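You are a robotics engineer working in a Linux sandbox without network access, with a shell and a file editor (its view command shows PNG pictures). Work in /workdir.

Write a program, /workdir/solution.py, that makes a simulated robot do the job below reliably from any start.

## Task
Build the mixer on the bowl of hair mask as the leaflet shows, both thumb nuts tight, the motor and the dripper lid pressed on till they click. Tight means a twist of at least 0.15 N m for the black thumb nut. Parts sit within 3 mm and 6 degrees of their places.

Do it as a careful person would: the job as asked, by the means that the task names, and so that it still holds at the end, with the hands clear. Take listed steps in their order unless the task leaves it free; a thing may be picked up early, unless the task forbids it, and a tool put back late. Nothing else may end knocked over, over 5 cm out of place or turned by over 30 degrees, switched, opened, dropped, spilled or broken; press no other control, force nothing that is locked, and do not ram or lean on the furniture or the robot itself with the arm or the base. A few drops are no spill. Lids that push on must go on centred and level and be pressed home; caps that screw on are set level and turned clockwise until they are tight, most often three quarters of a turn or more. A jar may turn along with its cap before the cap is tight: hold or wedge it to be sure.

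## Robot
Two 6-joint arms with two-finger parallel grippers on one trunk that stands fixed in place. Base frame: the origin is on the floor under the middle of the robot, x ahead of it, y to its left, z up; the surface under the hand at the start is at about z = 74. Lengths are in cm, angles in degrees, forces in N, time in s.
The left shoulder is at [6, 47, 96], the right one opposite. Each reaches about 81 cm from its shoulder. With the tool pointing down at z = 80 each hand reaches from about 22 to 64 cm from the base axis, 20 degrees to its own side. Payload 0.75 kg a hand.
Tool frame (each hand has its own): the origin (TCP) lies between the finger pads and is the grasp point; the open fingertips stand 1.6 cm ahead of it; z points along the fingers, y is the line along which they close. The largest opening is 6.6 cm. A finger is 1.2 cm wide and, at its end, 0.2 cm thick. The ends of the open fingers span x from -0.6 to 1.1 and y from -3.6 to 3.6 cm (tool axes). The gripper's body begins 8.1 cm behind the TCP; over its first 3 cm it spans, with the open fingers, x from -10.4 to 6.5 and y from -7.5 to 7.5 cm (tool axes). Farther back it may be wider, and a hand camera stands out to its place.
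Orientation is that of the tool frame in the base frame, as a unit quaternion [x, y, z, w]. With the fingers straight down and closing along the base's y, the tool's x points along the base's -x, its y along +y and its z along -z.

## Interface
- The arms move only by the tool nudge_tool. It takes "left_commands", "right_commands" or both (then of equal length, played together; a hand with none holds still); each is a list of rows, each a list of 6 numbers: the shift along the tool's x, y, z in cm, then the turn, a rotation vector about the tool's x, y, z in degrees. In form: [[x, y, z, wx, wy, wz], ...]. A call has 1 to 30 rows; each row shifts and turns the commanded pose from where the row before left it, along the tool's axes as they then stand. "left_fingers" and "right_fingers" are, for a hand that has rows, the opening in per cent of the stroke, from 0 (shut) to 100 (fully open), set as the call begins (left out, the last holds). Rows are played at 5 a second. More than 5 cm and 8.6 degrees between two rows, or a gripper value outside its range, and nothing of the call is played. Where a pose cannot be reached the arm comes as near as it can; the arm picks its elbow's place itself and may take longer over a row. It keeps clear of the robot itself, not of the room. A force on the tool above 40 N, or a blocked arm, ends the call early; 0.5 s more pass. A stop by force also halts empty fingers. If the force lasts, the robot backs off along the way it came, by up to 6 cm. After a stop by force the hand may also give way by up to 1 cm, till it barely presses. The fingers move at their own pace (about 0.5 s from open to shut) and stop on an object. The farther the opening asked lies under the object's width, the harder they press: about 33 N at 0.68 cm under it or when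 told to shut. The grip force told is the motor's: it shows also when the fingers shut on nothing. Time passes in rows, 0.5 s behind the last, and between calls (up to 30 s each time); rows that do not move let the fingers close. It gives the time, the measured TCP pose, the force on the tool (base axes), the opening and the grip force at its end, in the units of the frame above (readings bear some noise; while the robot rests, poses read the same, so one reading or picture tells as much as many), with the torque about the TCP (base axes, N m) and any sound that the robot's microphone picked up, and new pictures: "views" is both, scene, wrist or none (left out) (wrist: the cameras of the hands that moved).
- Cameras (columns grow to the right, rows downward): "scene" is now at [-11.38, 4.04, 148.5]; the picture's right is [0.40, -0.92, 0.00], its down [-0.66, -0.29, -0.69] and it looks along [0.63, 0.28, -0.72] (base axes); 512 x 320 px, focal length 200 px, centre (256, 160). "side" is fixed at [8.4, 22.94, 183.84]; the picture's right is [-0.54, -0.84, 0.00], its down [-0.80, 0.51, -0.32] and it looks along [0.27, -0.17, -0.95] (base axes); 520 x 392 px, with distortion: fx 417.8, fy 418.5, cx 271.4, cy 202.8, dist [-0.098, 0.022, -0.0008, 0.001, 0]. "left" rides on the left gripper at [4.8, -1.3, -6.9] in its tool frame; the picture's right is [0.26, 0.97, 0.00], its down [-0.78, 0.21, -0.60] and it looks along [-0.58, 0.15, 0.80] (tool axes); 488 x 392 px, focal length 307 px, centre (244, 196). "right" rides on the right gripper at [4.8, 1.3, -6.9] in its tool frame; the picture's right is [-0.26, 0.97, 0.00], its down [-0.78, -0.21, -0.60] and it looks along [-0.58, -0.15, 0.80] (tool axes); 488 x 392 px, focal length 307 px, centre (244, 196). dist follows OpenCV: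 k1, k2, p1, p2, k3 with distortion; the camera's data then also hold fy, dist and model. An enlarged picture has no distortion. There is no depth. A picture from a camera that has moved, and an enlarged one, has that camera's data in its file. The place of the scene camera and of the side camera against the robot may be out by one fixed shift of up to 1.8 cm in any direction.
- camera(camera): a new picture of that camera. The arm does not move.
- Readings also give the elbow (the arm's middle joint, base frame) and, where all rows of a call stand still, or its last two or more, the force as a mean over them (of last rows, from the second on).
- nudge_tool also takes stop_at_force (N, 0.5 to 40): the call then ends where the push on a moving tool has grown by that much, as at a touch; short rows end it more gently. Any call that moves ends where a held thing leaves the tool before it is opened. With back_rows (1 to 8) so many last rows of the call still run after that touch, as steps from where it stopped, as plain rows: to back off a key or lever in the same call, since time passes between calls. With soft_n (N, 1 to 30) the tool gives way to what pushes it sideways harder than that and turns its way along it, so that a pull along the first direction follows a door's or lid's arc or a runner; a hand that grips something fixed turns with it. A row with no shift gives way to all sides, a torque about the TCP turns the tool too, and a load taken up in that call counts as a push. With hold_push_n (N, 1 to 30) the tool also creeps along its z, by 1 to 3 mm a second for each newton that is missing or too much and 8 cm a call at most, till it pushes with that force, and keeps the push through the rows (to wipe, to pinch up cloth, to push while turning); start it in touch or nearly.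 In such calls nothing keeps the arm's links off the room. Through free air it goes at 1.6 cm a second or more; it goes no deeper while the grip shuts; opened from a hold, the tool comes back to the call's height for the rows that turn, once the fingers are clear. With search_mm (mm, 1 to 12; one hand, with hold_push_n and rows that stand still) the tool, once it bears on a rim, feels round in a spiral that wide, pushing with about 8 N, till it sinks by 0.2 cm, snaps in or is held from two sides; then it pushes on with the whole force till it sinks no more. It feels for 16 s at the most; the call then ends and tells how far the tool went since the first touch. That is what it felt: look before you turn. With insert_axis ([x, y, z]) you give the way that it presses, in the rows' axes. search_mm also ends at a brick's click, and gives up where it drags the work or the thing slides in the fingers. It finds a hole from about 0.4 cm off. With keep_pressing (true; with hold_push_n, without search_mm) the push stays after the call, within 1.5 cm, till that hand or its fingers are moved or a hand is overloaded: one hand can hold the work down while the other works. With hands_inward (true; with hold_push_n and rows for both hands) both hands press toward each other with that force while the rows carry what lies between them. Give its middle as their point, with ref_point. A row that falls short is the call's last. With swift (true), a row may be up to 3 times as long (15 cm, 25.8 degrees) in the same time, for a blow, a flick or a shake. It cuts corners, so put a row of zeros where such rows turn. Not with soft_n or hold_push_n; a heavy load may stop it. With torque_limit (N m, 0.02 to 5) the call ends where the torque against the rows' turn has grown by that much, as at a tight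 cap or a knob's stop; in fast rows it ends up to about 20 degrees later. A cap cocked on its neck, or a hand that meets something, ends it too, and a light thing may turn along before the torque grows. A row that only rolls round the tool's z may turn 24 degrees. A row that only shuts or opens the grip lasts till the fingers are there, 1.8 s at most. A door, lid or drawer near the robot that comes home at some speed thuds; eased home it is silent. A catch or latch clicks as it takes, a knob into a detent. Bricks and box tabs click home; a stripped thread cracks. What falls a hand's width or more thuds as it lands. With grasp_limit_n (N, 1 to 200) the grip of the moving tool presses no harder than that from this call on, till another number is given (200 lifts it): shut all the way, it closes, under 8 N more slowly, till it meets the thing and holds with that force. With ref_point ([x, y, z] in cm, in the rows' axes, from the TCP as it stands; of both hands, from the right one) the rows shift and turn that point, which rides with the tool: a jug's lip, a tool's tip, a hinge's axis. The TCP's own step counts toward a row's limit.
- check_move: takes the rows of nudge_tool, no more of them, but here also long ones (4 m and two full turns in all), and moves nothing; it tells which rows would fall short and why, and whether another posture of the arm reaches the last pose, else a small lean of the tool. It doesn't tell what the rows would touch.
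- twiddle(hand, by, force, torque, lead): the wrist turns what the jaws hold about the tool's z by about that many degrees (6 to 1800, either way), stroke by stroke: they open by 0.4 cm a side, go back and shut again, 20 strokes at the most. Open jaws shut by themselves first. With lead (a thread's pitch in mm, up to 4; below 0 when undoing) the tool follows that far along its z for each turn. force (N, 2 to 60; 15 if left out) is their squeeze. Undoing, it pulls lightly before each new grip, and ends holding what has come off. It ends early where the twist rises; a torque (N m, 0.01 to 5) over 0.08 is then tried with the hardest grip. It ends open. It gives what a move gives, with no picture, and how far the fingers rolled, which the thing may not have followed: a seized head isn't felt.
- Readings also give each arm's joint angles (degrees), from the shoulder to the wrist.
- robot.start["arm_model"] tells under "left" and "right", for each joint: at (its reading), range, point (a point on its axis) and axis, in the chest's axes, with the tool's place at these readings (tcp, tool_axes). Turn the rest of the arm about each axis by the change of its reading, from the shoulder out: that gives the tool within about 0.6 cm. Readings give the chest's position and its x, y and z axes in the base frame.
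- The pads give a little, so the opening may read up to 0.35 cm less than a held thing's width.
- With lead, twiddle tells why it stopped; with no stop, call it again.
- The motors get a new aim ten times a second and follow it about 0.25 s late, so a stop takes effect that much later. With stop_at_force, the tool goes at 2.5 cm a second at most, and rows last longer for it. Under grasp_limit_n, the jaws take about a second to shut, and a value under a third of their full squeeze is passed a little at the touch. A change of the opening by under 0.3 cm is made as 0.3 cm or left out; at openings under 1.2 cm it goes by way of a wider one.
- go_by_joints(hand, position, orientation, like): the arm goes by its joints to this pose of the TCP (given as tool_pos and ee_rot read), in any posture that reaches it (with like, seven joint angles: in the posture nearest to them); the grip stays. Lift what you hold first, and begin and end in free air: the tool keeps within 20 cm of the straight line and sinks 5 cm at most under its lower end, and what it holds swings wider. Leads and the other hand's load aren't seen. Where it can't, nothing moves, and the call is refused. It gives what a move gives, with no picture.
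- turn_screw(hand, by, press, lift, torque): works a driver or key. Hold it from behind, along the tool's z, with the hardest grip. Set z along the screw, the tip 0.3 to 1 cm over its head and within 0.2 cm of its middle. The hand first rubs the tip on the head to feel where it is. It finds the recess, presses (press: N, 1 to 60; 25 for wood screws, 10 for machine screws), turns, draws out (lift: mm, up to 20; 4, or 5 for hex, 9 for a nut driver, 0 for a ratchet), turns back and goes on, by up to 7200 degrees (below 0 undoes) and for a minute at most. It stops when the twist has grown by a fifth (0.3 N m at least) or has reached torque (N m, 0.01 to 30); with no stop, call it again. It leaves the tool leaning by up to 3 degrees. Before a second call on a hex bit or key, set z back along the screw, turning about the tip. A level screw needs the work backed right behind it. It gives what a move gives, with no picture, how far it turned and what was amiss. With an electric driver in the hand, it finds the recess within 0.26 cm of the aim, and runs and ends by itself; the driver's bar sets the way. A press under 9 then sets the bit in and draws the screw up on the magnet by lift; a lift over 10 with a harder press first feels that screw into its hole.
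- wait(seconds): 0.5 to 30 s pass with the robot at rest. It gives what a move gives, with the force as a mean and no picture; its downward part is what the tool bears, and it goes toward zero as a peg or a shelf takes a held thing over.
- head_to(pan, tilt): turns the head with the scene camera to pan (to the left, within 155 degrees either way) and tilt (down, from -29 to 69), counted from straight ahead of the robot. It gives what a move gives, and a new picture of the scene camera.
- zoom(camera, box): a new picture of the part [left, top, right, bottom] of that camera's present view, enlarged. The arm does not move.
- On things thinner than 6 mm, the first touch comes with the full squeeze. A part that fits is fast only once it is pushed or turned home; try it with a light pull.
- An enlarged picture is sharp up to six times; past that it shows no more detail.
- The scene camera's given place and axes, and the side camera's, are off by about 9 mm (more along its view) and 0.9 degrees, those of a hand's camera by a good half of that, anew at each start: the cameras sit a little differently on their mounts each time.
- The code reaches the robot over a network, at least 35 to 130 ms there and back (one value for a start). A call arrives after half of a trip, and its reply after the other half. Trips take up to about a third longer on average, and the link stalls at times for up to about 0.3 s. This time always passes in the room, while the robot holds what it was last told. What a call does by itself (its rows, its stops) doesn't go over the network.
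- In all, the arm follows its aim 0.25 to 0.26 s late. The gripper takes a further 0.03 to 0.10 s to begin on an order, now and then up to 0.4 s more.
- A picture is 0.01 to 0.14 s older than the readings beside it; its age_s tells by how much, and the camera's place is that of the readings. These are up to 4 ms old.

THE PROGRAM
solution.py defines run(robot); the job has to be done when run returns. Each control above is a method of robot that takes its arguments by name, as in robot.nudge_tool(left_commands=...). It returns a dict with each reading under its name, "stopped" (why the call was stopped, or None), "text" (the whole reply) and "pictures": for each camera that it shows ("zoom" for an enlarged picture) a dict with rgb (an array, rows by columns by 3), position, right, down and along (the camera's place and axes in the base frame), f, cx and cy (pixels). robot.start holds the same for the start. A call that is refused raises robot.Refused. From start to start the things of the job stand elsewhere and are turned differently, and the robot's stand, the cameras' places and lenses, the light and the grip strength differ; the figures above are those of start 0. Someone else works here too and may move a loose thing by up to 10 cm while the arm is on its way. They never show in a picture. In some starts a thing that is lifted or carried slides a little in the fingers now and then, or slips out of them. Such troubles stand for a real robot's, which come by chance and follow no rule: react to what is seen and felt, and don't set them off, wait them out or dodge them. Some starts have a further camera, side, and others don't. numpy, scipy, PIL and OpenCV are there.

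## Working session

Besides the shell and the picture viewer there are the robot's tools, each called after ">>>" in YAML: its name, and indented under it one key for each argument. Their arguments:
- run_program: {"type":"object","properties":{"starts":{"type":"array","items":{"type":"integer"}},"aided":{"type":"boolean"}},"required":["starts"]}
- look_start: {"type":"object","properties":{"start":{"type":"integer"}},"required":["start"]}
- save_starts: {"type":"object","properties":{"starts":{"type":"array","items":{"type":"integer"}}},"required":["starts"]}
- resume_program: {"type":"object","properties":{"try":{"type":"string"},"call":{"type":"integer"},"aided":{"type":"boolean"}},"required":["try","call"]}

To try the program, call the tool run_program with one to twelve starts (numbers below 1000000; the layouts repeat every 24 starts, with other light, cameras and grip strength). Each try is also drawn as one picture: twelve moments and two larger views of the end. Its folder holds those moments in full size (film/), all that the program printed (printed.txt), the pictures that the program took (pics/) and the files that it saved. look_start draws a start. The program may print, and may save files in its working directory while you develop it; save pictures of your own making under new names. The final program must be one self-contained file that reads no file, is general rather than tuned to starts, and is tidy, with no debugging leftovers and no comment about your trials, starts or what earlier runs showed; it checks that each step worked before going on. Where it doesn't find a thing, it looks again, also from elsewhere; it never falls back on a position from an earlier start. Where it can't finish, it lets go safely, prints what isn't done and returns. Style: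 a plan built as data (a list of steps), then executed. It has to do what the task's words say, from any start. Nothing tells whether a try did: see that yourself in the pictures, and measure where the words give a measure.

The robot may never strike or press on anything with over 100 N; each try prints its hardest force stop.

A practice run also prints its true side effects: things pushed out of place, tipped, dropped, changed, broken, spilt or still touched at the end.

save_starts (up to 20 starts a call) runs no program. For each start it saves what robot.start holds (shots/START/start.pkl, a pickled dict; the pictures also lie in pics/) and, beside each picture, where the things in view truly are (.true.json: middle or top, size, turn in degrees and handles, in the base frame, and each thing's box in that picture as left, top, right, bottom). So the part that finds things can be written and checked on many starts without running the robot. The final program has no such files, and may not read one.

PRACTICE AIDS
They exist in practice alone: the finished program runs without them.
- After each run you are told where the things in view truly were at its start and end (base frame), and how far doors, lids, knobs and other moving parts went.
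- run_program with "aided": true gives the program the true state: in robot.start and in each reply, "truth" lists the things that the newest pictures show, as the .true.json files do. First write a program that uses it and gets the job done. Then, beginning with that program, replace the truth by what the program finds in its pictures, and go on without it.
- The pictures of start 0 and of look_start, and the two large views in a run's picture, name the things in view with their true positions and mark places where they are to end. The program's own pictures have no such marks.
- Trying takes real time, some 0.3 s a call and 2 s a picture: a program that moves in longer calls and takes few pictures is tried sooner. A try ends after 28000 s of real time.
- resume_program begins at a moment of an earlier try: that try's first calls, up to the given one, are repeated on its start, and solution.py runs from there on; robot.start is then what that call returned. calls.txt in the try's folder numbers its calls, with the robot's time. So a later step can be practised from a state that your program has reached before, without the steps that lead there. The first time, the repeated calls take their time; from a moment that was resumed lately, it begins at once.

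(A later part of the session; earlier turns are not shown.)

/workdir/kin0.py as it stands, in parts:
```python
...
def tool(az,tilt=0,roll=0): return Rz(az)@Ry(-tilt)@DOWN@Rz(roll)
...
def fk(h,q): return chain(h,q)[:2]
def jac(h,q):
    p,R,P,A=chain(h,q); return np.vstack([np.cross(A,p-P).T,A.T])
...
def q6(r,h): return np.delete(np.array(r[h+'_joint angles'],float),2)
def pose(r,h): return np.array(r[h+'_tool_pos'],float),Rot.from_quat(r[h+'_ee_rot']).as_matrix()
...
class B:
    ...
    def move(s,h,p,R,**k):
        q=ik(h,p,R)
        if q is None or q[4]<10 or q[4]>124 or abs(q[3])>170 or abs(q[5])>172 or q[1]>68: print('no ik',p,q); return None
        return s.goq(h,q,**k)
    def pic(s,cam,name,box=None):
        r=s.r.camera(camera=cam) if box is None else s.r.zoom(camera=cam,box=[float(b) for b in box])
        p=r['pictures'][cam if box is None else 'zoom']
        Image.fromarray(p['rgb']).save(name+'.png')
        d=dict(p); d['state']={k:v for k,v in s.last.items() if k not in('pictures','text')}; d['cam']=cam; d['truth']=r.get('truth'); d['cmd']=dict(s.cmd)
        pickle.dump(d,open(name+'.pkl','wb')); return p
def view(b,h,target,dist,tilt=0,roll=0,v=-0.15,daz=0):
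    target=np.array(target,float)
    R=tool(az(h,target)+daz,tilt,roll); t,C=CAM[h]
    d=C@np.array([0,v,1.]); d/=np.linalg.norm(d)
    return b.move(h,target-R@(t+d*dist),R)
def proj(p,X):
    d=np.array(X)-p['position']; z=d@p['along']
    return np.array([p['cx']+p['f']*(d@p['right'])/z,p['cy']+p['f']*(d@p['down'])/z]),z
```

>>> run_program:
  starts: [0,4,7]
  aided: true

```text
start 0: the program ran to its end; ended at 193 s after 155 calls; force stops 0; side effects: none; picture: runs/007_start0/film.png
truly, at the start (base frame, cm): mixer bowl middle [46.6, 19.0, 78.4], turned -99.0 degrees; wire beater middle [34.2, 56.9, 80.0], turned -25.0 degrees; orange gear middle [33.9, -25.6, 75.4], turned 122.0 degrees; wire beater middle [35.0, 37.4, 80.0], turned -135.0 degrees; grey bush middle [41.6, 59.8, 75.5], turned -95.0 degrees; orange gear middle [57.9, -23.8, 75.6], turned 105.0 degrees; bowl lid middle [50.5, 39.7, 77.5], turned 78.0 degrees; blue gear middle [37.4, -6.7, 76.1], turned 91.0 degrees; gear cover middle [45.4, -6.2, 77.2], turned -92.0 degrees; oil dripper middle [57.8, 2.2, 77.1], turned 139.0 degrees; red drip pin middle [57.3, -18.1, 78.7], turned -92.0 degrees; black thumb nut middle [55.7, -14.8, 75.8], turned -109.0 degrees; black thumb nut middle [37.0, -1.3, 75.8], turned -4.0 degrees; cordless motor middle [47.2, -23.2, 77.0], turned 74.0 degrees; dripper lid middle [60.6, -12.1, 75.5], turned -97.0 degrees; parts board middle [46.5, -11.7, 77.3], turned -92.0 degrees
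truly, at the end (base frame, cm): mixer bowl middle [46.6, 19.0, 78.4], turned -99.0 degrees; wire beater middle [34.2, 56.9, 80.0], turned -25.0 degrees; orange gear middle [33.9, -25.6, 75.4], turned 122.0 degrees; wire beater middle [35.0, 37.4, 80.0], turned -135.0 degrees; grey bush middle [41.6, 59.8, 75.5], turned -95.0 degrees; orange gear middle [57.9, -23.8, 75.6], turned 105.0 degrees; bowl lid middle [50.5, 39.7, 77.5], turned 78.0 degrees; blue gear middle [37.4, -6.7, 76.1], turned 91.0 degrees; gear cover middle [45.4, -6.2, 77.2], turned -92.0 degrees; oil dripper middle [57.8, 2.2, 77.1], turned 139.0 degrees; red drip pin middle [57.3, -18.1, 78.7], turned -92.0 degrees; black thumb nut middle [55.7, -14.8, 75.8], turned -109.0 degrees; black thumb nut middle [37.0, -1.3, 75.8], turned -4.0 degrees; cordless motor middle [47.2, -23.2, 77.0], turned 74.0 degrees; dripper lid middle [60.6, -12.1, 75.5], turned -97.0 degrees; parts board middle [44.6, 50.5, 75.4], turned -91.0 degrees
wall 1798443408.990231
wall 62.217594146728516
no ik [57.7  45.25 94.64] None
no ik [54.5  42.2  93.07] [  6.27  59.98  21.12  -1.92 128.49 -47.56]
no ik [56.43 29.87 96.93] None
no ik [52.47 37.24 99.62] [ 11.45  54.05  19.08   1.34 133.71   2.83]
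no ik [56.19 30.64 91.76] None
no ik [55.62 29.13 98.79] None
wall 138.71874570846558

start 4: the program ran to its end; ended at 194 s after 155 calls; force stops 0; side effects: none; picture: runs/007_start4/film.png
truly, at the start (base frame, cm): mixer bowl middle [49.3, 14.9, 78.4], turned 76.0 degrees; wire beater middle [48.6, 54.0, 80.0], turned 137.0 degrees; grey bush middle [31.6, 56.0, 75.0], turned 80.0 degrees; orange gear middle [36.3, -7.0, 75.6], turned -120.0 degrees; wire beater middle [39.2, 46.9, 80.0], turned -99.0 degrees; grey bush middle [42.2, 54.2, 75.5], turned 108.0 degrees; orange gear middle [39.9, -16.2, 75.6], turned -39.0 degrees; bowl lid middle [54.0, 38.5, 77.5], turned -90.0 degrees; blue gear middle [42.9, -25.6, 76.1], turned 81.0 degrees; gear cover middle [48.9, -8.3, 77.2], turned -86.0 degrees; oil dripper middle [60.9, -31.8, 75.9], turned -177.0 degrees; red drip pin middle [61.9, -19.0, 78.7], turned -86.0 degrees; black thumb nut middle [65.6, -25.3, 75.8], turned 44.0 degrees; black thumb nut middle [56.3, -10.8, 75.8], turned -2.0 degrees; cordless motor middle [50.5, -23.4, 77.0], turned -2.0 degrees; dripper lid middle [61.4, -11.5, 75.5], turned -86.0 degrees
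truly, at the end (base frame, cm): mixer bowl middle [49.3, 14.9, 78.4], turned 76.0 degrees; wire beater middle [48.6, 54.0, 80.0], turned 137.0 degrees; grey bush middle [31.6, 56.0, 75.0], turned 80.0 degrees; orange gear middle [36.3, -7.0, 75.6], turned -120.0 degrees; wire beater middle [39.2, 46.9, 80.0], turned -99.0 degrees; grey bush middle [42.2, 54.2, 75.5], turned 108.0 degrees; orange gear middle [39.9, -16.2, 75.6], turned -39.0 degrees; bowl lid middle [54.0, 38.5, 77.5], turned -90.0 degrees; blue gear middle [42.9, -25.6, 76.1], turned 81.0 degrees; gear cover middle [48.9, -8.3, 77.2], turned -86.0 degrees; oil dripper middle [60.9, -31.8, 75.9], turned -177.0 degrees; black thumb nut middle [65.6, -25.3, 75.8], turned 44.0 degrees; black thumb nut middle [56.3, -10.8, 75.8], turned -2.0 degrees; cordless motor middle [50.5, -23.4, 77.0], turned -2.0 degrees; dripper lid middle [61.4, -11.5, 75.5], turned -86.0 degrees; parts board middle [49.5, 42.5, 75.4], turned -90.0 degrees
wall 1798443409.1509902
wall 61.70583987236023
no ik [61.27 43.96 94.64] None
no ik [58.03 40.95 93.07] None
no ik [59.81 28.6  96.93] None
no ik [61.47 41.5  96.42] None
no ik [66.6  37.07 96.17] None
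no ik [56.78 36.38 94.73] None
wall 136.18078327178955

start 7: the program ran to its end; ended at 196 s after 155 calls; force stops 0; side effects: none; picture: runs/007_start7/film.png
truly, at the start (base frame, cm): mixer bowl middle [49.4, 17.8, 78.4], turned 67.0 degrees; wire beater middle [29.9, 45.0, 80.0], turned 109.0 degrees; grey bush middle [30.7, 61.3, 74.8], turned 106.0 degrees; orange gear middle [30.9, -7.8, 75.6], turned -85.0 degrees; wire beater middle [39.7, 58.6, 80.0], turned 14.0 degrees; grey bush middle [38.7, 35.9, 75.5], turned 96.0 degrees; orange gear middle [28.4, -26.2, 75.3], turned 168.0 degrees; bowl lid middle [51.8, 41.5, 77.5], turned 84.0 degrees; blue gear middle [46.2, -25.9, 75.8], turned -122.0 degrees; gear cover middle [43.2, -6.0, 77.2], turned -90.0 degrees; oil dripper middle [53.2, 1.6, 77.9], turned -1.0 degrees; red drip pin middle [55.5, -17.5, 78.7], turned -90.0 degrees; black thumb nut middle [60.8, -6.2, 75.0], turned -19.0 degrees; black thumb nut middle [51.6, -4.5, 75.8], turned 134.0 degrees; cordless motor middle [58.1, -26.6, 76.7], turned -20.0 degrees; dripper lid middle [30.7, 3.0, 75.2], turned 92.0 degrees
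truly, at the end (base frame, cm): mixer bowl middle [49.4, 17.8, 78.4], turned 67.0 degrees; wire beater middle [29.9, 45.0, 80.0], turned 109.0 degrees; grey bush middle [30.7, 61.3, 74.8], turned 106.0 degrees; orange gear middle [30.9, -7.8, 75.6], turned -85.0 degrees; wire beater middle [39.7, 58.6, 80.0], turned 14.0 degrees; grey bush middle [38.7, 35.9, 75.5], turned 96.0 degrees; orange gear middle [28.4, -26.2, 75.3], turned 168.0 degrees; bowl lid middle [51.8, 41.5, 77.5], turned 84.0 degrees; blue gear middle [46.2, -25.9, 75.8], turned -122.0 degrees; gear cover middle [43.2, -6.0, 77.2], turned -90.0 degrees; oil dripper middle [53.2, 1.6, 77.9], turned -1.0 degrees; red drip pin middle [55.5, -17.5, 78.7], turned -90.0 degrees; black thumb nut middle [60.8, -6.2, 75.0], turned -19.0 degrees; black thumb nut middle [51.6, -4.5, 75.8], turned 134.0 degrees; cordless motor middle [58.1, -26.6, 76.7], turned -20.0 degrees; dripper lid middle [30.7, 3.0, 75.2], turned 92.0 degrees
wall 1798443409.1923137
wall 62.51714897155762
no ik [58.75 47.36 94.64] None
no ik [55.69 44.17 93.07] None
no ik [58.15 31.94 96.93] None
no ik [59.09 44.91 96.42] None
no ik [64.46 40.77 96.17] None
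no ik [54.69 39.54 94.73] None
wall 139.22890448570251
```

```bash
cd /workdir; ls runs; grep wall runs/*/printed.txt
```

```text
002_start1
003_start0
004_start0
005_start0
006_start0
007_start0
007_start4
007_start7
runs/007_start0/printed.txt:wall 1798443408.990231
runs/007_start0/printed.txt:wall 62.217594146728516
runs/007_start0/printed.txt:wall 138.71874570846558
runs/007_start4/printed.txt:wall 1798443409.1509902
runs/007_start4/printed.txt:wall 61.70583987236023
runs/007_start4/printed.txt:wall 136.18078327178955
runs/007_start7/printed.txt:wall 1798443409.1923137
runs/007_start7/printed.txt:wall 62.51714897155762
runs/007_start7/printed.txt:wall 139.22890448570251
```

```bash
cd /workdir; cat > /tmp/a.py <<'E'
import sys; sys.path.insert(0,'/workdir')
from kin0 import *
def qest(r,h):
    q=q6(r,h); p,R=pose(r,h); q0=q.copy()
    pf,Rf=fk(h,q); J=jac(h,q); J[:3]*=np.pi/180
    e=np.r_[p-pf,Rot.from_matrix(R@Rf.T).as_rotvec(degrees=True)]
    W=np.r_[[1/0.015]*3,[1/0.04]*3]
    A=np.vstack([J*W[:,None],np.eye(6)/0.04]); d=np.linalg.lstsq(A,np.r_[e*W,np.zeros(6)],rcond=None)[0]
    return q+d,e
for s in (0,4,7):
    L=pickle.load(open(f'runs/007_start{s}/log.pkl','rb'))
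    X=[];Y=[];E=[]
    for i,(h,qc,r) in enumerate(L):
        if h!='left':continue
        q,e=qest(r,h); J=jac(h,q); E.append(e)
        tau=J[:3].T@np.array(r.get(h+'_mean force',r[h+'_force']))/100+J[3:].T@np.array(r[h+'_ft_torque'])
        X.append(q-qc);Y.append(tau)
        if s==0 and 2<=i<2+84:
            j=(i-2)//14
            print('(%.2f %.2f %.2f)'%(qc[j]-L[1][1][j],(q-qc)[j],tau[j]),end='\n' if (i-2)%14==13 else ' ')
    X=np.array(X);Y=np.array(Y);E=np.array(E)
    print('fk err',E.mean(0),E.std(0))
    for j in range(6):
        k=np.polyfit(Y[:85,j],X[:85,j],1); print(s,j,'lag=%.3f*tau+%.3f'%tuple(k),'res %.3f'%np.std(X[:85,j]-np.polyval(k,Y[:85,j])),'range',X[:85,j].min().round(2),X[:85,j].max().round(2),Y[:85,j].min().round(2),Y[:85,j].max().round(2))
    if s==0:
        for i in range(85,109): print(L[i+1][1].round(0),np.sign(L[i+1][1]-L[i][1]).astype(int),X[i],Y[i])
E
python3 /tmp/a.py
```

```text
(0.60 -0.35 -0.04) (0.75 -0.35 -0.04) (0.90 -0.38 -0.15) (0.75 -0.22 0.05) (0.60 -0.18 -0.06) (0.45 -0.12 0.09) (0.30 -0.14 0.10) (0.15 -0.14 0.15) (0.00 0.01 0.07) (-0.60 0.15 0.08) (-0.30 -0.16 0.01) (0.00 -0.39 -0.08) (0.30 -0.32 -0.13) (0.00 -0.02 0.10)
(1.00 -0.37 -1.18) (1.25 -0.44 -0.84) (1.50 -0.46 -0.72) (1.25 -0.17 0.36) (1.00 0.08 0.64) (0.75 0.37 0.83) (0.50 0.56 1.14) (0.25 0.79 1.11) (0.00 0.95 1.32) (-1.00 0.75 0.42) (-0.50 0.24 0.07) (0.00 -0.27 -0.06) (0.50 -0.67 -1.41) (0.00 -0.05 0.37)
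(1.00 -0.41 -1.69) (1.25 -0.16 -1.79) (1.50 -0.10 -2.06) (1.25 0.15 0.38) (1.00 0.40 2.15) (0.75 0.47 2.73) (0.50 0.30 2.61) (0.25 0.22 2.13) (0.00 0.39 2.16) (-1.00 0.22 2.95) (-0.50 -0.21 -1.13) (0.00 -0.19 -1.59) (0.50 -0.52 -0.05) (0.00 0.00 0.47)
(1.20 0.31 -0.12) (1.50 0.12 -0.14) (1.80 0.32 -0.01) (1.50 0.62 0.02) (1.20 0.59 0.06) (0.90 0.61 0.02) (0.60 0.49 0.06) (0.30 0.50 0.09) (-0.00 0.80 0.07) (-1.20 0.50 0.08) (-0.60 0.29 -0.17) (-0.00 0.48 -0.03) (0.60 -0.00 -0.21) (-0.00 0.60 -0.06)
(1.20 -0.41 -0.43) (1.50 -0.31 -0.14) (1.80 -0.23 0.31) (1.50 0.07 0.10) (1.20 0.14 -0.18) (0.90 0.19 0.32) (0.60 0.23 0.73) (0.30 -0.13 -0.41) (0.00 0.14 0.35) (-1.20 0.05 -0.71) (-0.60 -0.31 -0.55) (0.00 -0.13 0.10) (0.60 -0.73 -1.66) (0.00 -0.11 -0.10)
(1.20 -0.78 -0.05) (1.50 -1.08 -0.03) (1.80 -0.47 -0.01) (1.50 -0.06 -0.01) (1.20 -0.13 -0.00) (0.90 0.06 -0.00) (0.60 0.15 -0.01) (0.30 -0.03 0.01) (0.00 0.04 0.07) (-1.20 -0.05 0.03) (-0.60 -0.64 0.00) (0.00 -0.45 -0.02) (0.60 -0.98 -0.02) (0.00 -0.38 -0.03)
fk err [-0.03  0.02  0.03 -0.01 -0.04  0.06] [0.02 0.02 0.03 0.06 0.06 0.06]
0 0 lag=0.130*tau+-0.188 res 0.073 range -0.39 0.15 -0.23 0.27
0 1 lag=0.221*tau+0.167 res 0.314 range -0.67 0.98 -1.41 1.32
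0 2 lag=0.084*tau+0.020 res 0.165 range -0.6 0.47 -3.56 2.95
0 3 lag=0.416*tau+0.480 res 0.104 range -0.0 0.8 -0.21 0.2
0 4 lag=-0.030*tau+-0.024 res 0.186 range -0.73 0.39 -2.38 1.61
0 5 lag=2.128*tau+-0.306 res 0.185 range -1.08 0.15 -0.05 0.07
[ 13.  -9. 131.  -2.  41.   5.] [-1 -1  1 -1 -1 -1] [ 0.13  0.9  -0.47  1.2   0.06 -0.52] [ 0.14  0.02 -3.04  0.22 -1.51  0.11]
[   3.   35.   65.   -3.   89. -115.] [-1  1 -1 -1  1 -1] [ 0.26 -0.28  0.82  0.68 -0.49  0.08] [-0.05  1.21  4.19  0.2   2.77  0.05]
[ 19.   8. 106.  -2.  56.  69.] [ 1 -1  1  1 -1  1] [-0.28  1.12 -0.39  1.04  0.14 -0.96] [-0.45  0.35 -3.46 -0.36 -2.17 -0.09]
[ 11.  22.  87.  -4.  79. -25.] [-1  1 -1 -1  1 -1] [ 0.13 -0.19  0.21  0.7  -0.06 -0.19] [ 0.14  0.64  3.31  0.11  1.96 -0.02]
[ 12.  27.  67.   1. 102.   8.] [ 1  1 -1  1  1  1] [-0.32 -0.22  0.3   0.62 -0.27 -0.66] [-0.31  0.86  3.87 -0.34  2.41 -0.02]
[ -1.  -4. 109.   4.  69. -51.] [-1 -1  1  1 -1 -1] [-0.23  1.02 -0.22  0.87  0.22 -0.49] [-0.17 -0.12 -3.15  0.1  -1.72  0.03]
[ 12.  -2. 130.  -2.  34.   4.] [ 1  1  1 -1 -1  1] [-0.17 -0.1  -0.5   1.47  0.41 -0.99] [-0.78 -1.69 -1.68 -0.17 -0.18  0.05]
[ 23.   3. 109.  -9.  65.  34.] [ 1  1 -1 -1  1  1] [ 0.19 -0.46  0.34  0.66  0.02 -0.29] [-0.61  0.68  3.6   0.1   1.8   0.06]
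[12. 19. 95.  0. 70. 15.] [-1  1 -1  1  1 -1] [ 0.11 -0.47  0.93  0.7  -0.54 -0.18] [-0.19  1.1   3.72 -0.18  1.82  0.03]
[ -2.  -5. 120.  10.  55. -46.] [-1 -1  1  1 -1 -1] [ 0.22  1.22 -0.17  0.86 -0.32 -0.22] [-0.1  -0.06 -3.17  0.11 -1.75 -0.05]
[12.  9. 93.  0. 83. -1.] [ 1  1 -1 -1  1  1] [-0.27 -0.41  0.93  0.76 -0.67 -0.4 ] [0.09 1.08 3.59 0.11 1.66 0.02]
[ 14.   5. 116.  -9.  51. -10.] [ 1 -1  1 -1 -1 -1] [-0.19  0.83 -0.08  1.29 -0.06 -0.35] [-0.13  0.54 -3.1  -0.07 -1.88  0.08]
[ 12.   3. 118.  -1.  49.   3.] [-1 -1  1  1 -1  1] [ 0.08  0.95 -0.27  0.97  0.16 -0.64] [ 0.12  0.07 -3.47 -0.02 -1.91 -0.02]
[  -5.    7.   98.    4.   63. -132.] [-1  1 -1  1  1 -1] [-0.25 -0.14  0.69  1.02 -0.17 -0.37] [ 0.41  1.12  3.71 -0.05  1.8  -0.02]
[ 21.   4. 102.  -4.  56. 119.] [ 1 -1  1 -1 -1  1] [-0.28  0.85 -0.36  0.88  0.04 -0.68] [-0.16  0.07 -3.51 -0.09 -2.11  0.02]
[  8.  13.  86.  -8.  86. -57.] [-1  1 -1 -1  1 -1] [ 0.01 -0.25  0.33  0.8  -0.06 -0.23] [-0.16  0.65  3.12  0.27  1.83  0.05]
[  -4.    1.  111.    5.   53. -114.] [-1 -1  1  1 -1 -1] [ 0.05  0.97 -0.29  0.53  0.39  0.04] [ 0.08  0.27 -3.04  0.   -1.79 -0.07]
[   9.   53.   25.  -11.  116. -120.] [ 1  1 -1 -1  1 -1] [-0.03  1.38 -2.94  0.76  1.5  -0.28] [-0.42 -0.51  0.9  -0.05  1.75  0.  ]
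[11. 26. 76.  0. 92.  2.] [ 1 -1  1  1 -1  1] [-0.12  1.38 -0.45  0.55  0.2  -0.18] [-0.11 -0.25 -4.32 -0.11 -3.    0.01]
[17. 19. 93. -1. 66. 71.] [ 1 -1  1 -1 -1  1] [-0.02  1.27 -0.6   0.94  0.33 -0.39] [ 0.08  0.2  -3.84  0.12 -2.56  0.  ]
[   1.   36.   56.   -1.   97. -119.] [-1  1 -1 -1  1 -1] [ 0.04  0.27 -0.02  0.91  0.02  0.16] [0.19 1.15 3.47 0.09 2.61 0.02]
[ 12.  18.  79.  -7.  93. -33.] [ 1 -1  1 -1 -1  1] [-0.21  1.2  -0.38  0.98  0.34 -0.37] [ 0.47  0.18 -4.05  0.07 -2.93 -0.06]
[  2.   6. 111.   1.  55. -67.] [-1 -1  1  1 -1 -1] [ 0.31  0.89  0.09  0.61 -0.13  0.31] [ 0.09 -0.04 -3.59 -0.04 -2.04 -0.06]
[  5.  23.  82.  -2.  85. -59.] [ 1  1 -1 -1  1  1] [-0.12 -0.62  1.25  1.12 -0.7  -0.17] [-0.4   1.06  3.47 -0.09  1.82 -0.03]
fk err [-0.03  0.01  0.04 -0.02 -0.06  0.01] [0.02 0.03 0.03 0.05 0.07 0.07]
4 0 lag=0.331*tau+-0.220 res 0.095 range -0.59 0.08 -0.28 0.26
4 1 lag=0.092*tau+0.100 res 0.310 range -0.63 0.89 -1.61 1.4
4 2 lag=0.070*tau+0.202 res 0.176 range -0.78 0.63 -4.4 3.77
4 3 lag=0.441*tau+0.483 res 0.108 range 0.1 0.91 -0.19 0.18
4 4 lag=-0.037*tau+-0.156 res 0.163 range -0.69 0.37 -2.87 1.86
4 5 lag=2.195*tau+-0.225 res 0.148 range -0.46 0.38 -0.06 0.06
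fk err [-0.03  0.02  0.03 -0.01 -0.03  0.05] [0.02 0.02 0.02 0.06 0.07 0.06]
7 0 lag=0.268*tau+-0.137 res 0.079 range -0.46 0.01 -0.28 0.25
7 1 lag=0.094*tau+0.315 res 0.268 range -0.39 1.06 -1.03 1.48
7 2 lag=0.047*tau+-0.024 res 0.149 range -0.43 0.4 -4.06 3.32
7 3 lag=0.420*tau+0.387 res 0.108 range 0.02 0.72 -0.19 0.16
7 4 lag=0.052*tau+0.117 res 0.176 range -0.53 0.67 -2.57 1.54
7 5 lag=-0.142*tau+-0.149 res 0.142 range -0.38 0.28 -0.07 0.05
```

```bash
cd /workdir; cat >> kin0.py <<'E'
def tiles(b,h,name,X,size):
    import cv2
    p=b.pic(h,name+'_w'); u,z=proj(p,X)
    half=size*0.5*p['f']/z+30
    s=min(6,392/half); w,hh=488/s,392/s
    u=np.array([np.clip(u[0],w,488-w),np.clip(u[1],hh,392-hh)]) if s>2 else np.array([244,196.])
    if s<=2: s=2;w,hh=244,196
    big=np.zeros((784,976,3),np.uint8); first=None
    for i in (0,1):
        for j in (0,1):
            t=b.r.zoom(camera=h,box=[float(x) for x in (u[0]+(j-1)*w,u[1]+(i-1)*hh,u[0]+j*w,u[1]+i*hh)])['pictures']['zoom']
            if first is None: first=t
            k=first['f']/t['f']
            A=np.array([[k,0,first['cx']-0.5-k*(t['cx']-0.5)],[0,k,first['cy']-0.5-k*(t['cy']-0.5)]])
            m=cv2.warpAffine(np.full((392,488),255,np.uint8),A,(976,784))>128
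            big[m]=cv2.warpAffine(t['rgb'],A,(976,784),borderMode=cv2.BORDER_REPLICATE)[m]
    d=pickle.load(open(name+'_w.pkl','rb')); d.update(first); d['rgb']=big; d['target']=X
    pickle.dump(d,open(name+'.pkl','wb')); Image.fromarray(big).save(name+'.png')
E
cat > solution.py <<'E'
import sys,os,time
sys.path.insert(0,'/workdir')
from kin0 import *
def run(robot):
    b=B(robot); s=int(os.getcwd().split('start')[-1])
    b.move('right',[30,-45,105],tool(0)); b.move('left',[30,45,105],tool(0))
    T=robot.start['truth']+robot.camera(camera='scene')['truth']
    plan={0:['mixer bowl','bowl lid','wire beater','grey bush','orange gear','blue gear','gear cover','oil dripper','dripper lid','red drip pin','black thumb nut','cordless motor'],
          4:['grey bush','oil dripper','cordless motor','blue gear','gear cover'],6:['wire beater','cordless motor','dripper lid'],14:['black thumb nut','cordless motor','gear cover','oil dripper'],3:['wire beater','cordless motor'],16:['cordless motor','mixer bowl']}[s]
    for n in plan:
        c=[t for t in T if t['name']==n]; t=max(c,key=lambda t:t['tilt'] if s else -t['tilt']); X=np.array(t['centre']); h='left' if X[1]>5 else 'right'
        size=max(t['size']); dist=19+size*0.55
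        for j,opts in enumerate([[(-15,0),(0,0),(10,0)],[(28,35),(28,-35),(20,35),(15,35)],[(22,-50),(15,-50),(10,-50)]]):
            for tilt,daz in opts:
                if view(b,h,X,dist+tilt*0.15,tilt,0,-0.2,daz) is not None:
                    tiles(b,h,n.split()[0]+'_'+n.split()[-1]+str(j),X,size); break
E
```

```text
(no output)
```

>>> run_program:
  starts: [0,3,4,6,14,16]
  aided: true

```text
start 0: the program ran to its end; ended at 138 s after 207 calls; force stops 0; side effects: none; picture: runs/008_start0/film.png
truly, at the start (base frame, cm): mixer bowl middle [46.6, 19.0, 78.4], turned -99.0 degrees; wire beater middle [34.2, 56.9, 80.0], turned -25.0 degrees; orange gear middle [33.9, -25.6, 75.4], turned 122.0 degrees; wire beater middle [35.0, 37.4, 80.0], turned -135.0 degrees; grey bush middle [41.6, 59.8, 75.5], turned -95.0 degrees; orange gear middle [57.9, -23.8, 75.6], turned 105.0 degrees; bowl lid middle [50.5, 39.7, 77.5], turned 78.0 degrees; blue gear middle [37.4, -6.7, 76.1], turned 91.0 degrees; gear cover middle [45.4, -6.2, 77.2], turned -92.0 degrees; oil dripper middle [57.8, 2.2, 77.1], turned 139.0 degrees; red drip pin middle [57.3, -18.1, 78.7], turned -92.0 degrees; black thumb nut middle [55.7, -14.8, 75.8], turned -109.0 degrees; black thumb nut middle [37.0, -1.3, 75.8], turned -4.0 degrees; cordless motor middle [47.2, -23.2, 77.0], turned 74.0 degrees; dripper lid middle [60.6, -12.1, 75.5], turned -97.0 degrees; parts board middle [46.5, -11.7, 77.3], turned -92.0 degrees
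truly, at the end (base frame, cm): mixer bowl middle [46.6, 19.0, 78.4], turned -99.0 degrees; wire beater middle [34.2, 56.9, 80.0], turned -25.0 degrees; orange gear middle [33.9, -25.6, 75.4], turned 122.0 degrees; wire beater middle [35.0, 37.4, 80.0], turned -135.0 degrees; grey bush middle [41.6, 59.8, 75.5], turned -95.0 degrees; orange gear middle [57.9, -23.8, 75.6], turned 105.0 degrees; bowl lid middle [50.5, 39.7, 77.5], turned 78.0 degrees; blue gear middle [37.4, -6.7, 76.1], turned 91.0 degrees; gear cover middle [45.4, -6.2, 77.2], turned -92.0 degrees; oil dripper middle [57.8, 2.2, 77.1], turned 139.0 degrees; red drip pin middle [57.3, -18.1, 78.7], turned -92.0 degrees; black thumb nut middle [55.7, -14.8, 75.8], turned -109.0 degrees; black thumb nut middle [37.0, -1.3, 75.8], turned -4.0 degrees; cordless motor middle [47.2, -23.2, 77.0], turned 74.0 degrees; dripper lid middle [60.6, -12.1, 75.5], turned -97.0 degrees; parts board middle [46.5, -11.7, 77.3], turned -92.0 degrees
no ik [ 57.27 -23.29  86.43] None
no ik [43.68 -6.19 92.82] None
no ik [56.83  2.43 88.95] None
no ik [53.78 -0.14 90.44] None
no ik [51.42 -2.16 90.67] None
no ik [46.45  4.92 90.02] None
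no ik [48.75  4.55 90.53] None
no ik [50.36  4.29 90.67] None
no ik [ 59.93 -11.68  86.16] None
no ik [ 56.7  -13.47  87.75] None
no ik [ 56.31 -17.63  91.09] None
no ik [ 55.23 -14.39  85.49] None

start 3: the program ran to its end; ended at 31 s after 39 calls; force stops 0; side effects: none; picture: runs/008_start3/film.png
truly, at the start (base frame, cm): mixer bowl middle [55.6, 5.3, 78.4], turned 150.0 degrees; wire beater middle [48.1, 49.1, 80.0], turned -60.0 degrees; grey bush middle [54.7, 26.3, 75.5], turned 33.0 degrees; orange gear middle [37.3, -6.9, 75.3], turned 24.0 degrees; wire beater middle [36.4, 16.0, 75.5], turned 170.0 degrees; grey bush middle [44.6, 29.1, 75.5], turned 139.0 degrees; orange gear middle [40.3, -33.6, 75.6], turned -179.0 degrees; bowl lid middle [61.5, 39.5, 77.5], turned 180.0 degrees; blue gear middle [62.6, -33.1, 76.1], turned 33.0 degrees; gear cover middle [48.2, -16.0, 77.2], turned -90.0 degrees; oil dripper middle [60.5, -12.5, 78.1], turned -90.0 degrees; red drip pin middle [60.5, -27.5, 78.7], turned -90.0 degrees; black thumb nut middle [40.4, -20.3, 75.8], turned -110.0 degrees; black thumb nut middle [57.4, -35.8, 75.0], turned -136.0 degrees; cordless motor middle [49.7, -33.7, 77.0], turned -72.0 degrees; dripper lid middle [60.4, -22.0, 75.5], turned -134.0 degrees
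truly, at the end (base frame, cm): mixer bowl middle [55.6, 5.3, 78.4], turned 150.0 degrees; wire beater middle [48.1, 49.1, 80.0], turned -60.0 degrees; grey bush middle [54.7, 26.3, 75.5], turned 33.0 degrees; orange gear middle [37.3, -6.9, 75.3], turned 24.0 degrees; wire beater middle [36.4, 16.0, 75.5], turned 170.0 degrees; grey bush middle [44.6, 29.1, 75.5], turned 139.0 degrees; orange gear middle [40.3, -33.6, 75.6], turned -179.0 degrees; bowl lid middle [61.5, 39.5, 77.5], turned 180.0 degrees; blue gear middle [62.6, -33.1, 76.1], turned 33.0 degrees; gear cover middle [48.2, -16.0, 77.2], turned -90.0 degrees; oil dripper middle [60.5, -12.5, 78.1], turned -90.0 degrees; red drip pin middle [60.5, -27.5, 78.7], turned -90.0 degrees; black thumb nut middle [40.4, -20.3, 75.8], turned -110.0 degrees; black thumb nut middle [57.4, -35.8, 75.0], turned -136.0 degrees; cordless motor middle [49.7, -33.7, 77.0], turned -72.0 degrees; dripper lid middle [60.4, -22.0, 75.5], turned -134.0 degrees

start 4: the program ran to its end; ended at 67 s after 93 calls; force stops 0; side effects: none; picture: runs/008_start4/film.png
truly, at the start (base frame, cm): mixer bowl middle [49.3, 14.9, 78.4], turned 76.0 degrees; wire beater middle [48.6, 54.0, 80.0], turned 137.0 degrees; grey bush middle [31.6, 56.0, 75.0], turned 80.0 degrees; orange gear middle [36.3, -7.0, 75.6], turned -120.0 degrees; wire beater middle [39.2, 46.9, 80.0], turned -99.0 degrees; grey bush middle [42.2, 54.2, 75.5], turned 108.0 degrees; orange gear middle [39.9, -16.2, 75.6], turned -39.0 degrees; bowl lid middle [54.0, 38.5, 77.5], turned -90.0 degrees; blue gear middle [42.9, -25.6, 76.1], turned 81.0 degrees; gear cover middle [48.9, -8.3, 77.2], turned -86.0 degrees; oil dripper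 middle [60.9, -31.8, 75.9], turned -177.0 degrees; red drip pin middle [61.9, -19.0, 78.7], turned -86.0 degrees; black thumb nut middle [65.6, -25.3, 75.8], turned 44.0 degrees; black thumb nut middle [56.3, -10.8, 75.8], turned -2.0 degrees; cordless motor middle [50.5, -23.4, 77.0], turned -2.0 degrees; dripper lid middle [61.4, -11.5, 75.5], turned -86.0 degrees
truly, at the end (base frame, cm): mixer bowl middle [49.3, 14.9, 78.4], turned 76.0 degrees; wire beater middle [48.6, 54.0, 80.0], turned 137.0 degrees; grey bush middle [31.6, 56.0, 75.0], turned 80.0 degrees; orange gear middle [36.3, -7.0, 75.6], turned -120.0 degrees; wire beater middle [39.2, 46.9, 80.0], turned -99.0 degrees; grey bush middle [42.2, 54.2, 75.5], turned 108.0 degrees; orange gear middle [39.9, -16.2, 75.6], turned -39.0 degrees; bowl lid middle [54.0, 38.5, 77.5], turned -90.0 degrees; blue gear middle [42.9, -25.6, 76.1], turned 81.0 degrees; gear cover middle [48.9, -8.3, 77.2], turned -86.0 degrees; oil dripper middle [60.9, -31.8, 75.9], turned -177.0 degrees; red drip pin middle [61.9, -19.0, 78.7], turned -86.0 degrees; black thumb nut middle [65.6, -25.3, 75.8], turned 44.0 degrees; black thumb nut middle [56.3, -10.8, 75.8], turned -2.0 degrees; cordless motor middle [50.5, -23.4, 77.0], turned -2.0 degrees; dripper lid middle [61.4, -11.5, 75.5], turned -86.0 degrees
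no ik [ 60.15 -31.14  87.75] None
no ik [47.18 -8.17 92.82] None

start 6: the program ran to its end; ended at 44 s after 57 calls; force stops 0; side effects: none; picture: runs/008_start6/film.png
truly, at the start (base frame, cm): mixer bowl middle [42.4, 24.7, 78.4], turned 56.0 degrees; wire beater middle [34.3, 71.9, 75.6], turned -166.0 degrees; grey bush middle [30.1, 52.2, 75.5], turned -51.0 degrees; orange gear middle [33.7, 7.4, 75.5], turned 76.0 degrees; wire beater middle [31.8, 73.8, 75.5], turned 176.0 degrees; grey bush middle [50.2, 59.6, 75.5], turned -45.0 degrees; orange gear middle [33.8, -12.9, 75.6], turned 3.0 degrees; bowl lid middle [49.0, 48.6, 77.5], turned -90.0 degrees; blue gear middle [54.0, -19.2, 76.1], turned -131.0 degrees; gear cover middle [43.1, 4.9, 77.2], turned 88.0 degrees; oil dripper middle [61.8, -0.4, 75.7], turned -40.0 degrees; red drip pin middle [55.5, -12.5, 78.7], turned -90.0 degrees; black thumb nut middle [33.7, -3.7, 75.8], turned 53.0 degrees; black thumb nut middle [29.7, -5.9, 75.8], turned 5.0 degrees; cordless motor middle [46.3, -6.6, 77.0], turned -23.0 degrees; dripper lid middle [39.0, -21.0, 75.2], turned 141.0 degrees
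truly, at the end (base frame, cm): mixer bowl middle [42.4, 24.7, 78.4], turned 56.0 degrees; wire beater middle [34.3, 71.9, 75.6], turned -166.0 degrees; grey bush middle [30.1, 52.2, 75.5], turned -51.0 degrees; orange gear middle [33.7, 7.4, 75.5], turned 76.0 degrees; wire beater middle [31.8, 73.8, 75.5], turned 176.0 degrees; grey bush middle [50.2, 59.6, 75.5], turned -45.0 degrees; orange gear middle [33.8, -12.9, 75.6], turned 3.0 degrees; bowl lid middle [49.0, 48.6, 77.5], turned -90.0 degrees; blue gear middle [54.0, -19.2, 76.1], turned -131.0 degrees; gear cover middle [43.1, 4.9, 77.2], turned 88.0 degrees; oil dripper middle [61.8, -0.4, 75.7], turned -40.0 degrees; red drip pin middle [55.5, -12.5, 78.7], turned -90.0 degrees; black thumb nut middle [33.7, -3.7, 75.8], turned 53.0 degrees; black thumb nut middle [29.7, -5.9, 75.8], turned 5.0 degrees; cordless motor middle [46.3, -6.6, 77.0], turned -23.0 degrees; dripper lid middle [39.0, -21.0, 75.2], turned 141.0 degrees
no ik [44.94 -6.48 90.79] None

start 14: the program ran to its end; ended at 52 s after 75 calls; force stops 0; side effects: none; picture: runs/008_start14/film.png
truly, at the start (base frame, cm): mixer bowl middle [42.9, 15.8, 78.4], turned -176.0 degrees; wire beater middle [44.6, 42.2, 80.0], turned -157.0 degrees; grey bush middle [40.1, 48.3, 75.5], turned -179.0 degrees; orange gear middle [35.7, -22.6, 75.6], turned 59.0 degrees; wire beater middle [29.9, 42.3, 80.0], turned -96.0 degrees; grey bush middle [38.0, 61.3, 75.5], turned -149.0 degrees; orange gear middle [33.0, -10.0, 75.6], turned -90.0 degrees; bowl lid middle [51.5, 55.8, 77.5], turned -78.0 degrees; blue gear middle [28.3, -16.7, 75.9], turned 164.0 degrees; gear cover middle [44.6, -6.5, 77.2], turned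 -2.0 degrees; oil dripper middle [57.2, 6.5, 75.8], turned -144.0 degrees; red drip pin middle [55.5, -17.5, 78.7], turned -90.0 degrees; black thumb nut middle [45.5, -30.1, 75.0], turned -69.0 degrees; black thumb nut middle [48.2, -20.8, 75.8], turned 10.0 degrees; cordless motor middle [54.0, -24.7, 77.0], turned -156.0 degrees; dripper lid middle [59.6, -7.5, 75.5], turned 116.0 degrees
truly, at the end (base frame, cm): mixer bowl middle [42.9, 15.8, 78.4], turned -176.0 degrees; wire beater middle [44.6, 42.2, 80.0], turned -157.0 degrees; grey bush middle [40.1, 48.3, 75.5], turned -179.0 degrees; orange gear middle [35.7, -22.6, 75.6], turned 59.0 degrees; wire beater middle [29.9, 42.3, 80.0], turned -96.0 degrees; grey bush middle [38.0, 61.3, 75.5], turned -149.0 degrees; orange gear middle [33.0, -10.0, 75.6], turned -90.0 degrees; bowl lid middle [51.5, 55.8, 77.5], turned -78.0 degrees; blue gear middle [28.3, -16.7, 75.9], turned 164.0 degrees; gear cover middle [44.6, -6.5, 77.2], turned -2.0 degrees; oil dripper middle [57.2, 6.5, 75.8], turned -144.0 degrees; red drip pin middle [55.5, -17.5, 78.7], turned -90.0 degrees; black thumb nut middle [45.5, -30.1, 75.0], turned -69.0 degrees; black thumb nut middle [48.2, -20.8, 75.8], turned 10.0 degrees; cordless motor middle [54.0, -24.7, 77.0], turned -156.0 degrees; dripper lid middle [59.6, -7.5, 75.5], turned 116.0 degrees
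no ik [42.88 -6.5  92.82] None
no ik [56.26  6.18 87.65] None
no ik [52.98  8.46 89.14] None

start 16: the program ran to its end; ended at 30 s after 39 calls; force stops 0; side effects: none; picture: runs/008_start16/film.png
truly, at the start (base frame, cm): mixer bowl middle [43.4, 21.4, 78.4], turned -119.0 degrees; wire beater middle [42.5, 66.6, 80.0], turned 162.0 degrees; grey bush middle [31.5, 66.3, 75.5], turned -167.0 degrees; orange gear middle [46.3, 4.2, 75.6], turned -105.0 degrees; wire beater middle [32.6, 47.6, 80.0], turned -29.0 degrees; grey bush middle [31.6, 55.2, 75.5], turned -151.0 degrees; orange gear middle [36.9, -17.7, 75.6], turned 18.0 degrees; bowl lid middle [49.4, 47.2, 77.5], turned 146.0 degrees; blue gear middle [30.4, -19.5, 76.1], turned -70.0 degrees; gear cover middle [38.5, -6.0, 77.2], turned -7.0 degrees; oil dripper middle [59.9, 7.9, 77.1], turned -101.0 degrees; red drip pin middle [55.5, -12.5, 78.7], turned -90.0 degrees; black thumb nut middle [64.5, -7.1, 75.0], turned 137.0 degrees; black thumb nut middle [50.3, -12.5, 75.8], turned -136.0 degrees; cordless motor middle [49.2, -18.0, 77.0], turned 171.0 degrees; dripper lid middle [53.7, -2.1, 75.5], turned -135.0 degrees
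truly, at the end (base frame, cm): mixer bowl middle [43.4, 21.4, 78.4], turned -119.0 degrees; wire beater middle [42.5, 66.6, 80.0], turned 162.0 degrees; grey bush middle [31.5, 66.3, 75.5], turned -167.0 degrees; orange gear middle [46.3, 4.2, 75.6], turned -105.0 degrees; wire beater middle [32.6, 47.6, 80.0], turned -29.0 degrees; grey bush middle [31.6, 55.2, 75.5], turned -151.0 degrees; orange gear middle [36.9, -17.7, 75.6], turned 18.0 degrees; bowl lid middle [49.4, 47.2, 77.5], turned 146.0 degrees; blue gear middle [30.4, -19.5, 76.1], turned -70.0 degrees; gear cover middle [38.5, -6.0, 77.2], turned -7.0 degrees; oil dripper middle [59.9, 7.9, 77.1], turned -101.0 degrees; red drip pin middle [55.5, -12.5, 78.7], turned -90.0 degrees; black thumb nut middle [64.5, -7.1, 75.0], turned 137.0 degrees; black thumb nut middle [50.3, -12.5, 75.8], turned -136.0 degrees; cordless motor middle [49.2, -18.0, 77.0], turned 171.0 degrees; dripper lid middle [53.7, -2.1, 75.5], turned -135.0 degrees
```

```bash
cd /workdir; cat > tools/mont.py <<'E'
import sys
from PIL import Image, ImageDraw
def mont(files,out,cols=2,scale=1.0):
    flip=scale<0; scale=abs(scale)
    ims=[Image.open(f).convert('RGB') for f in files]
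    ims=[i.resize((int(i.width*scale),int(i.height*scale)),Image.LANCZOS).rotate(180*flip) for i in ims]
    w=max(i.width for i in ims);h=max(i.height for i in ims)
    rows=(len(ims)+cols-1)//cols
    M=Image.new('RGB',(w*cols,h*rows))
    for k,i in enumerate(ims):
        ImageDraw.Draw(i).text((3,3),'/'.join(files[k].split('/')[-2:]),fill=(255,0,255))
        M.paste(i,((k%cols)*w,(k//cols)*h))
    M.save(out)
if __name__=='__main__':
    mont(sys.argv[4:],sys.argv[1],int(sys.argv[2]),float(sys.argv[3]))
E
python3 tools/mont.py v/a.png 4 -0.45 runs/008_start0/{mixer_bowl,bowl_lid,wire_beater,grey_bush}[012].png; python3 tools/mont.py v/b.png 5 -0.38 runs/008_start*/cordless_motor[012].png
```

```text
(no output)
```

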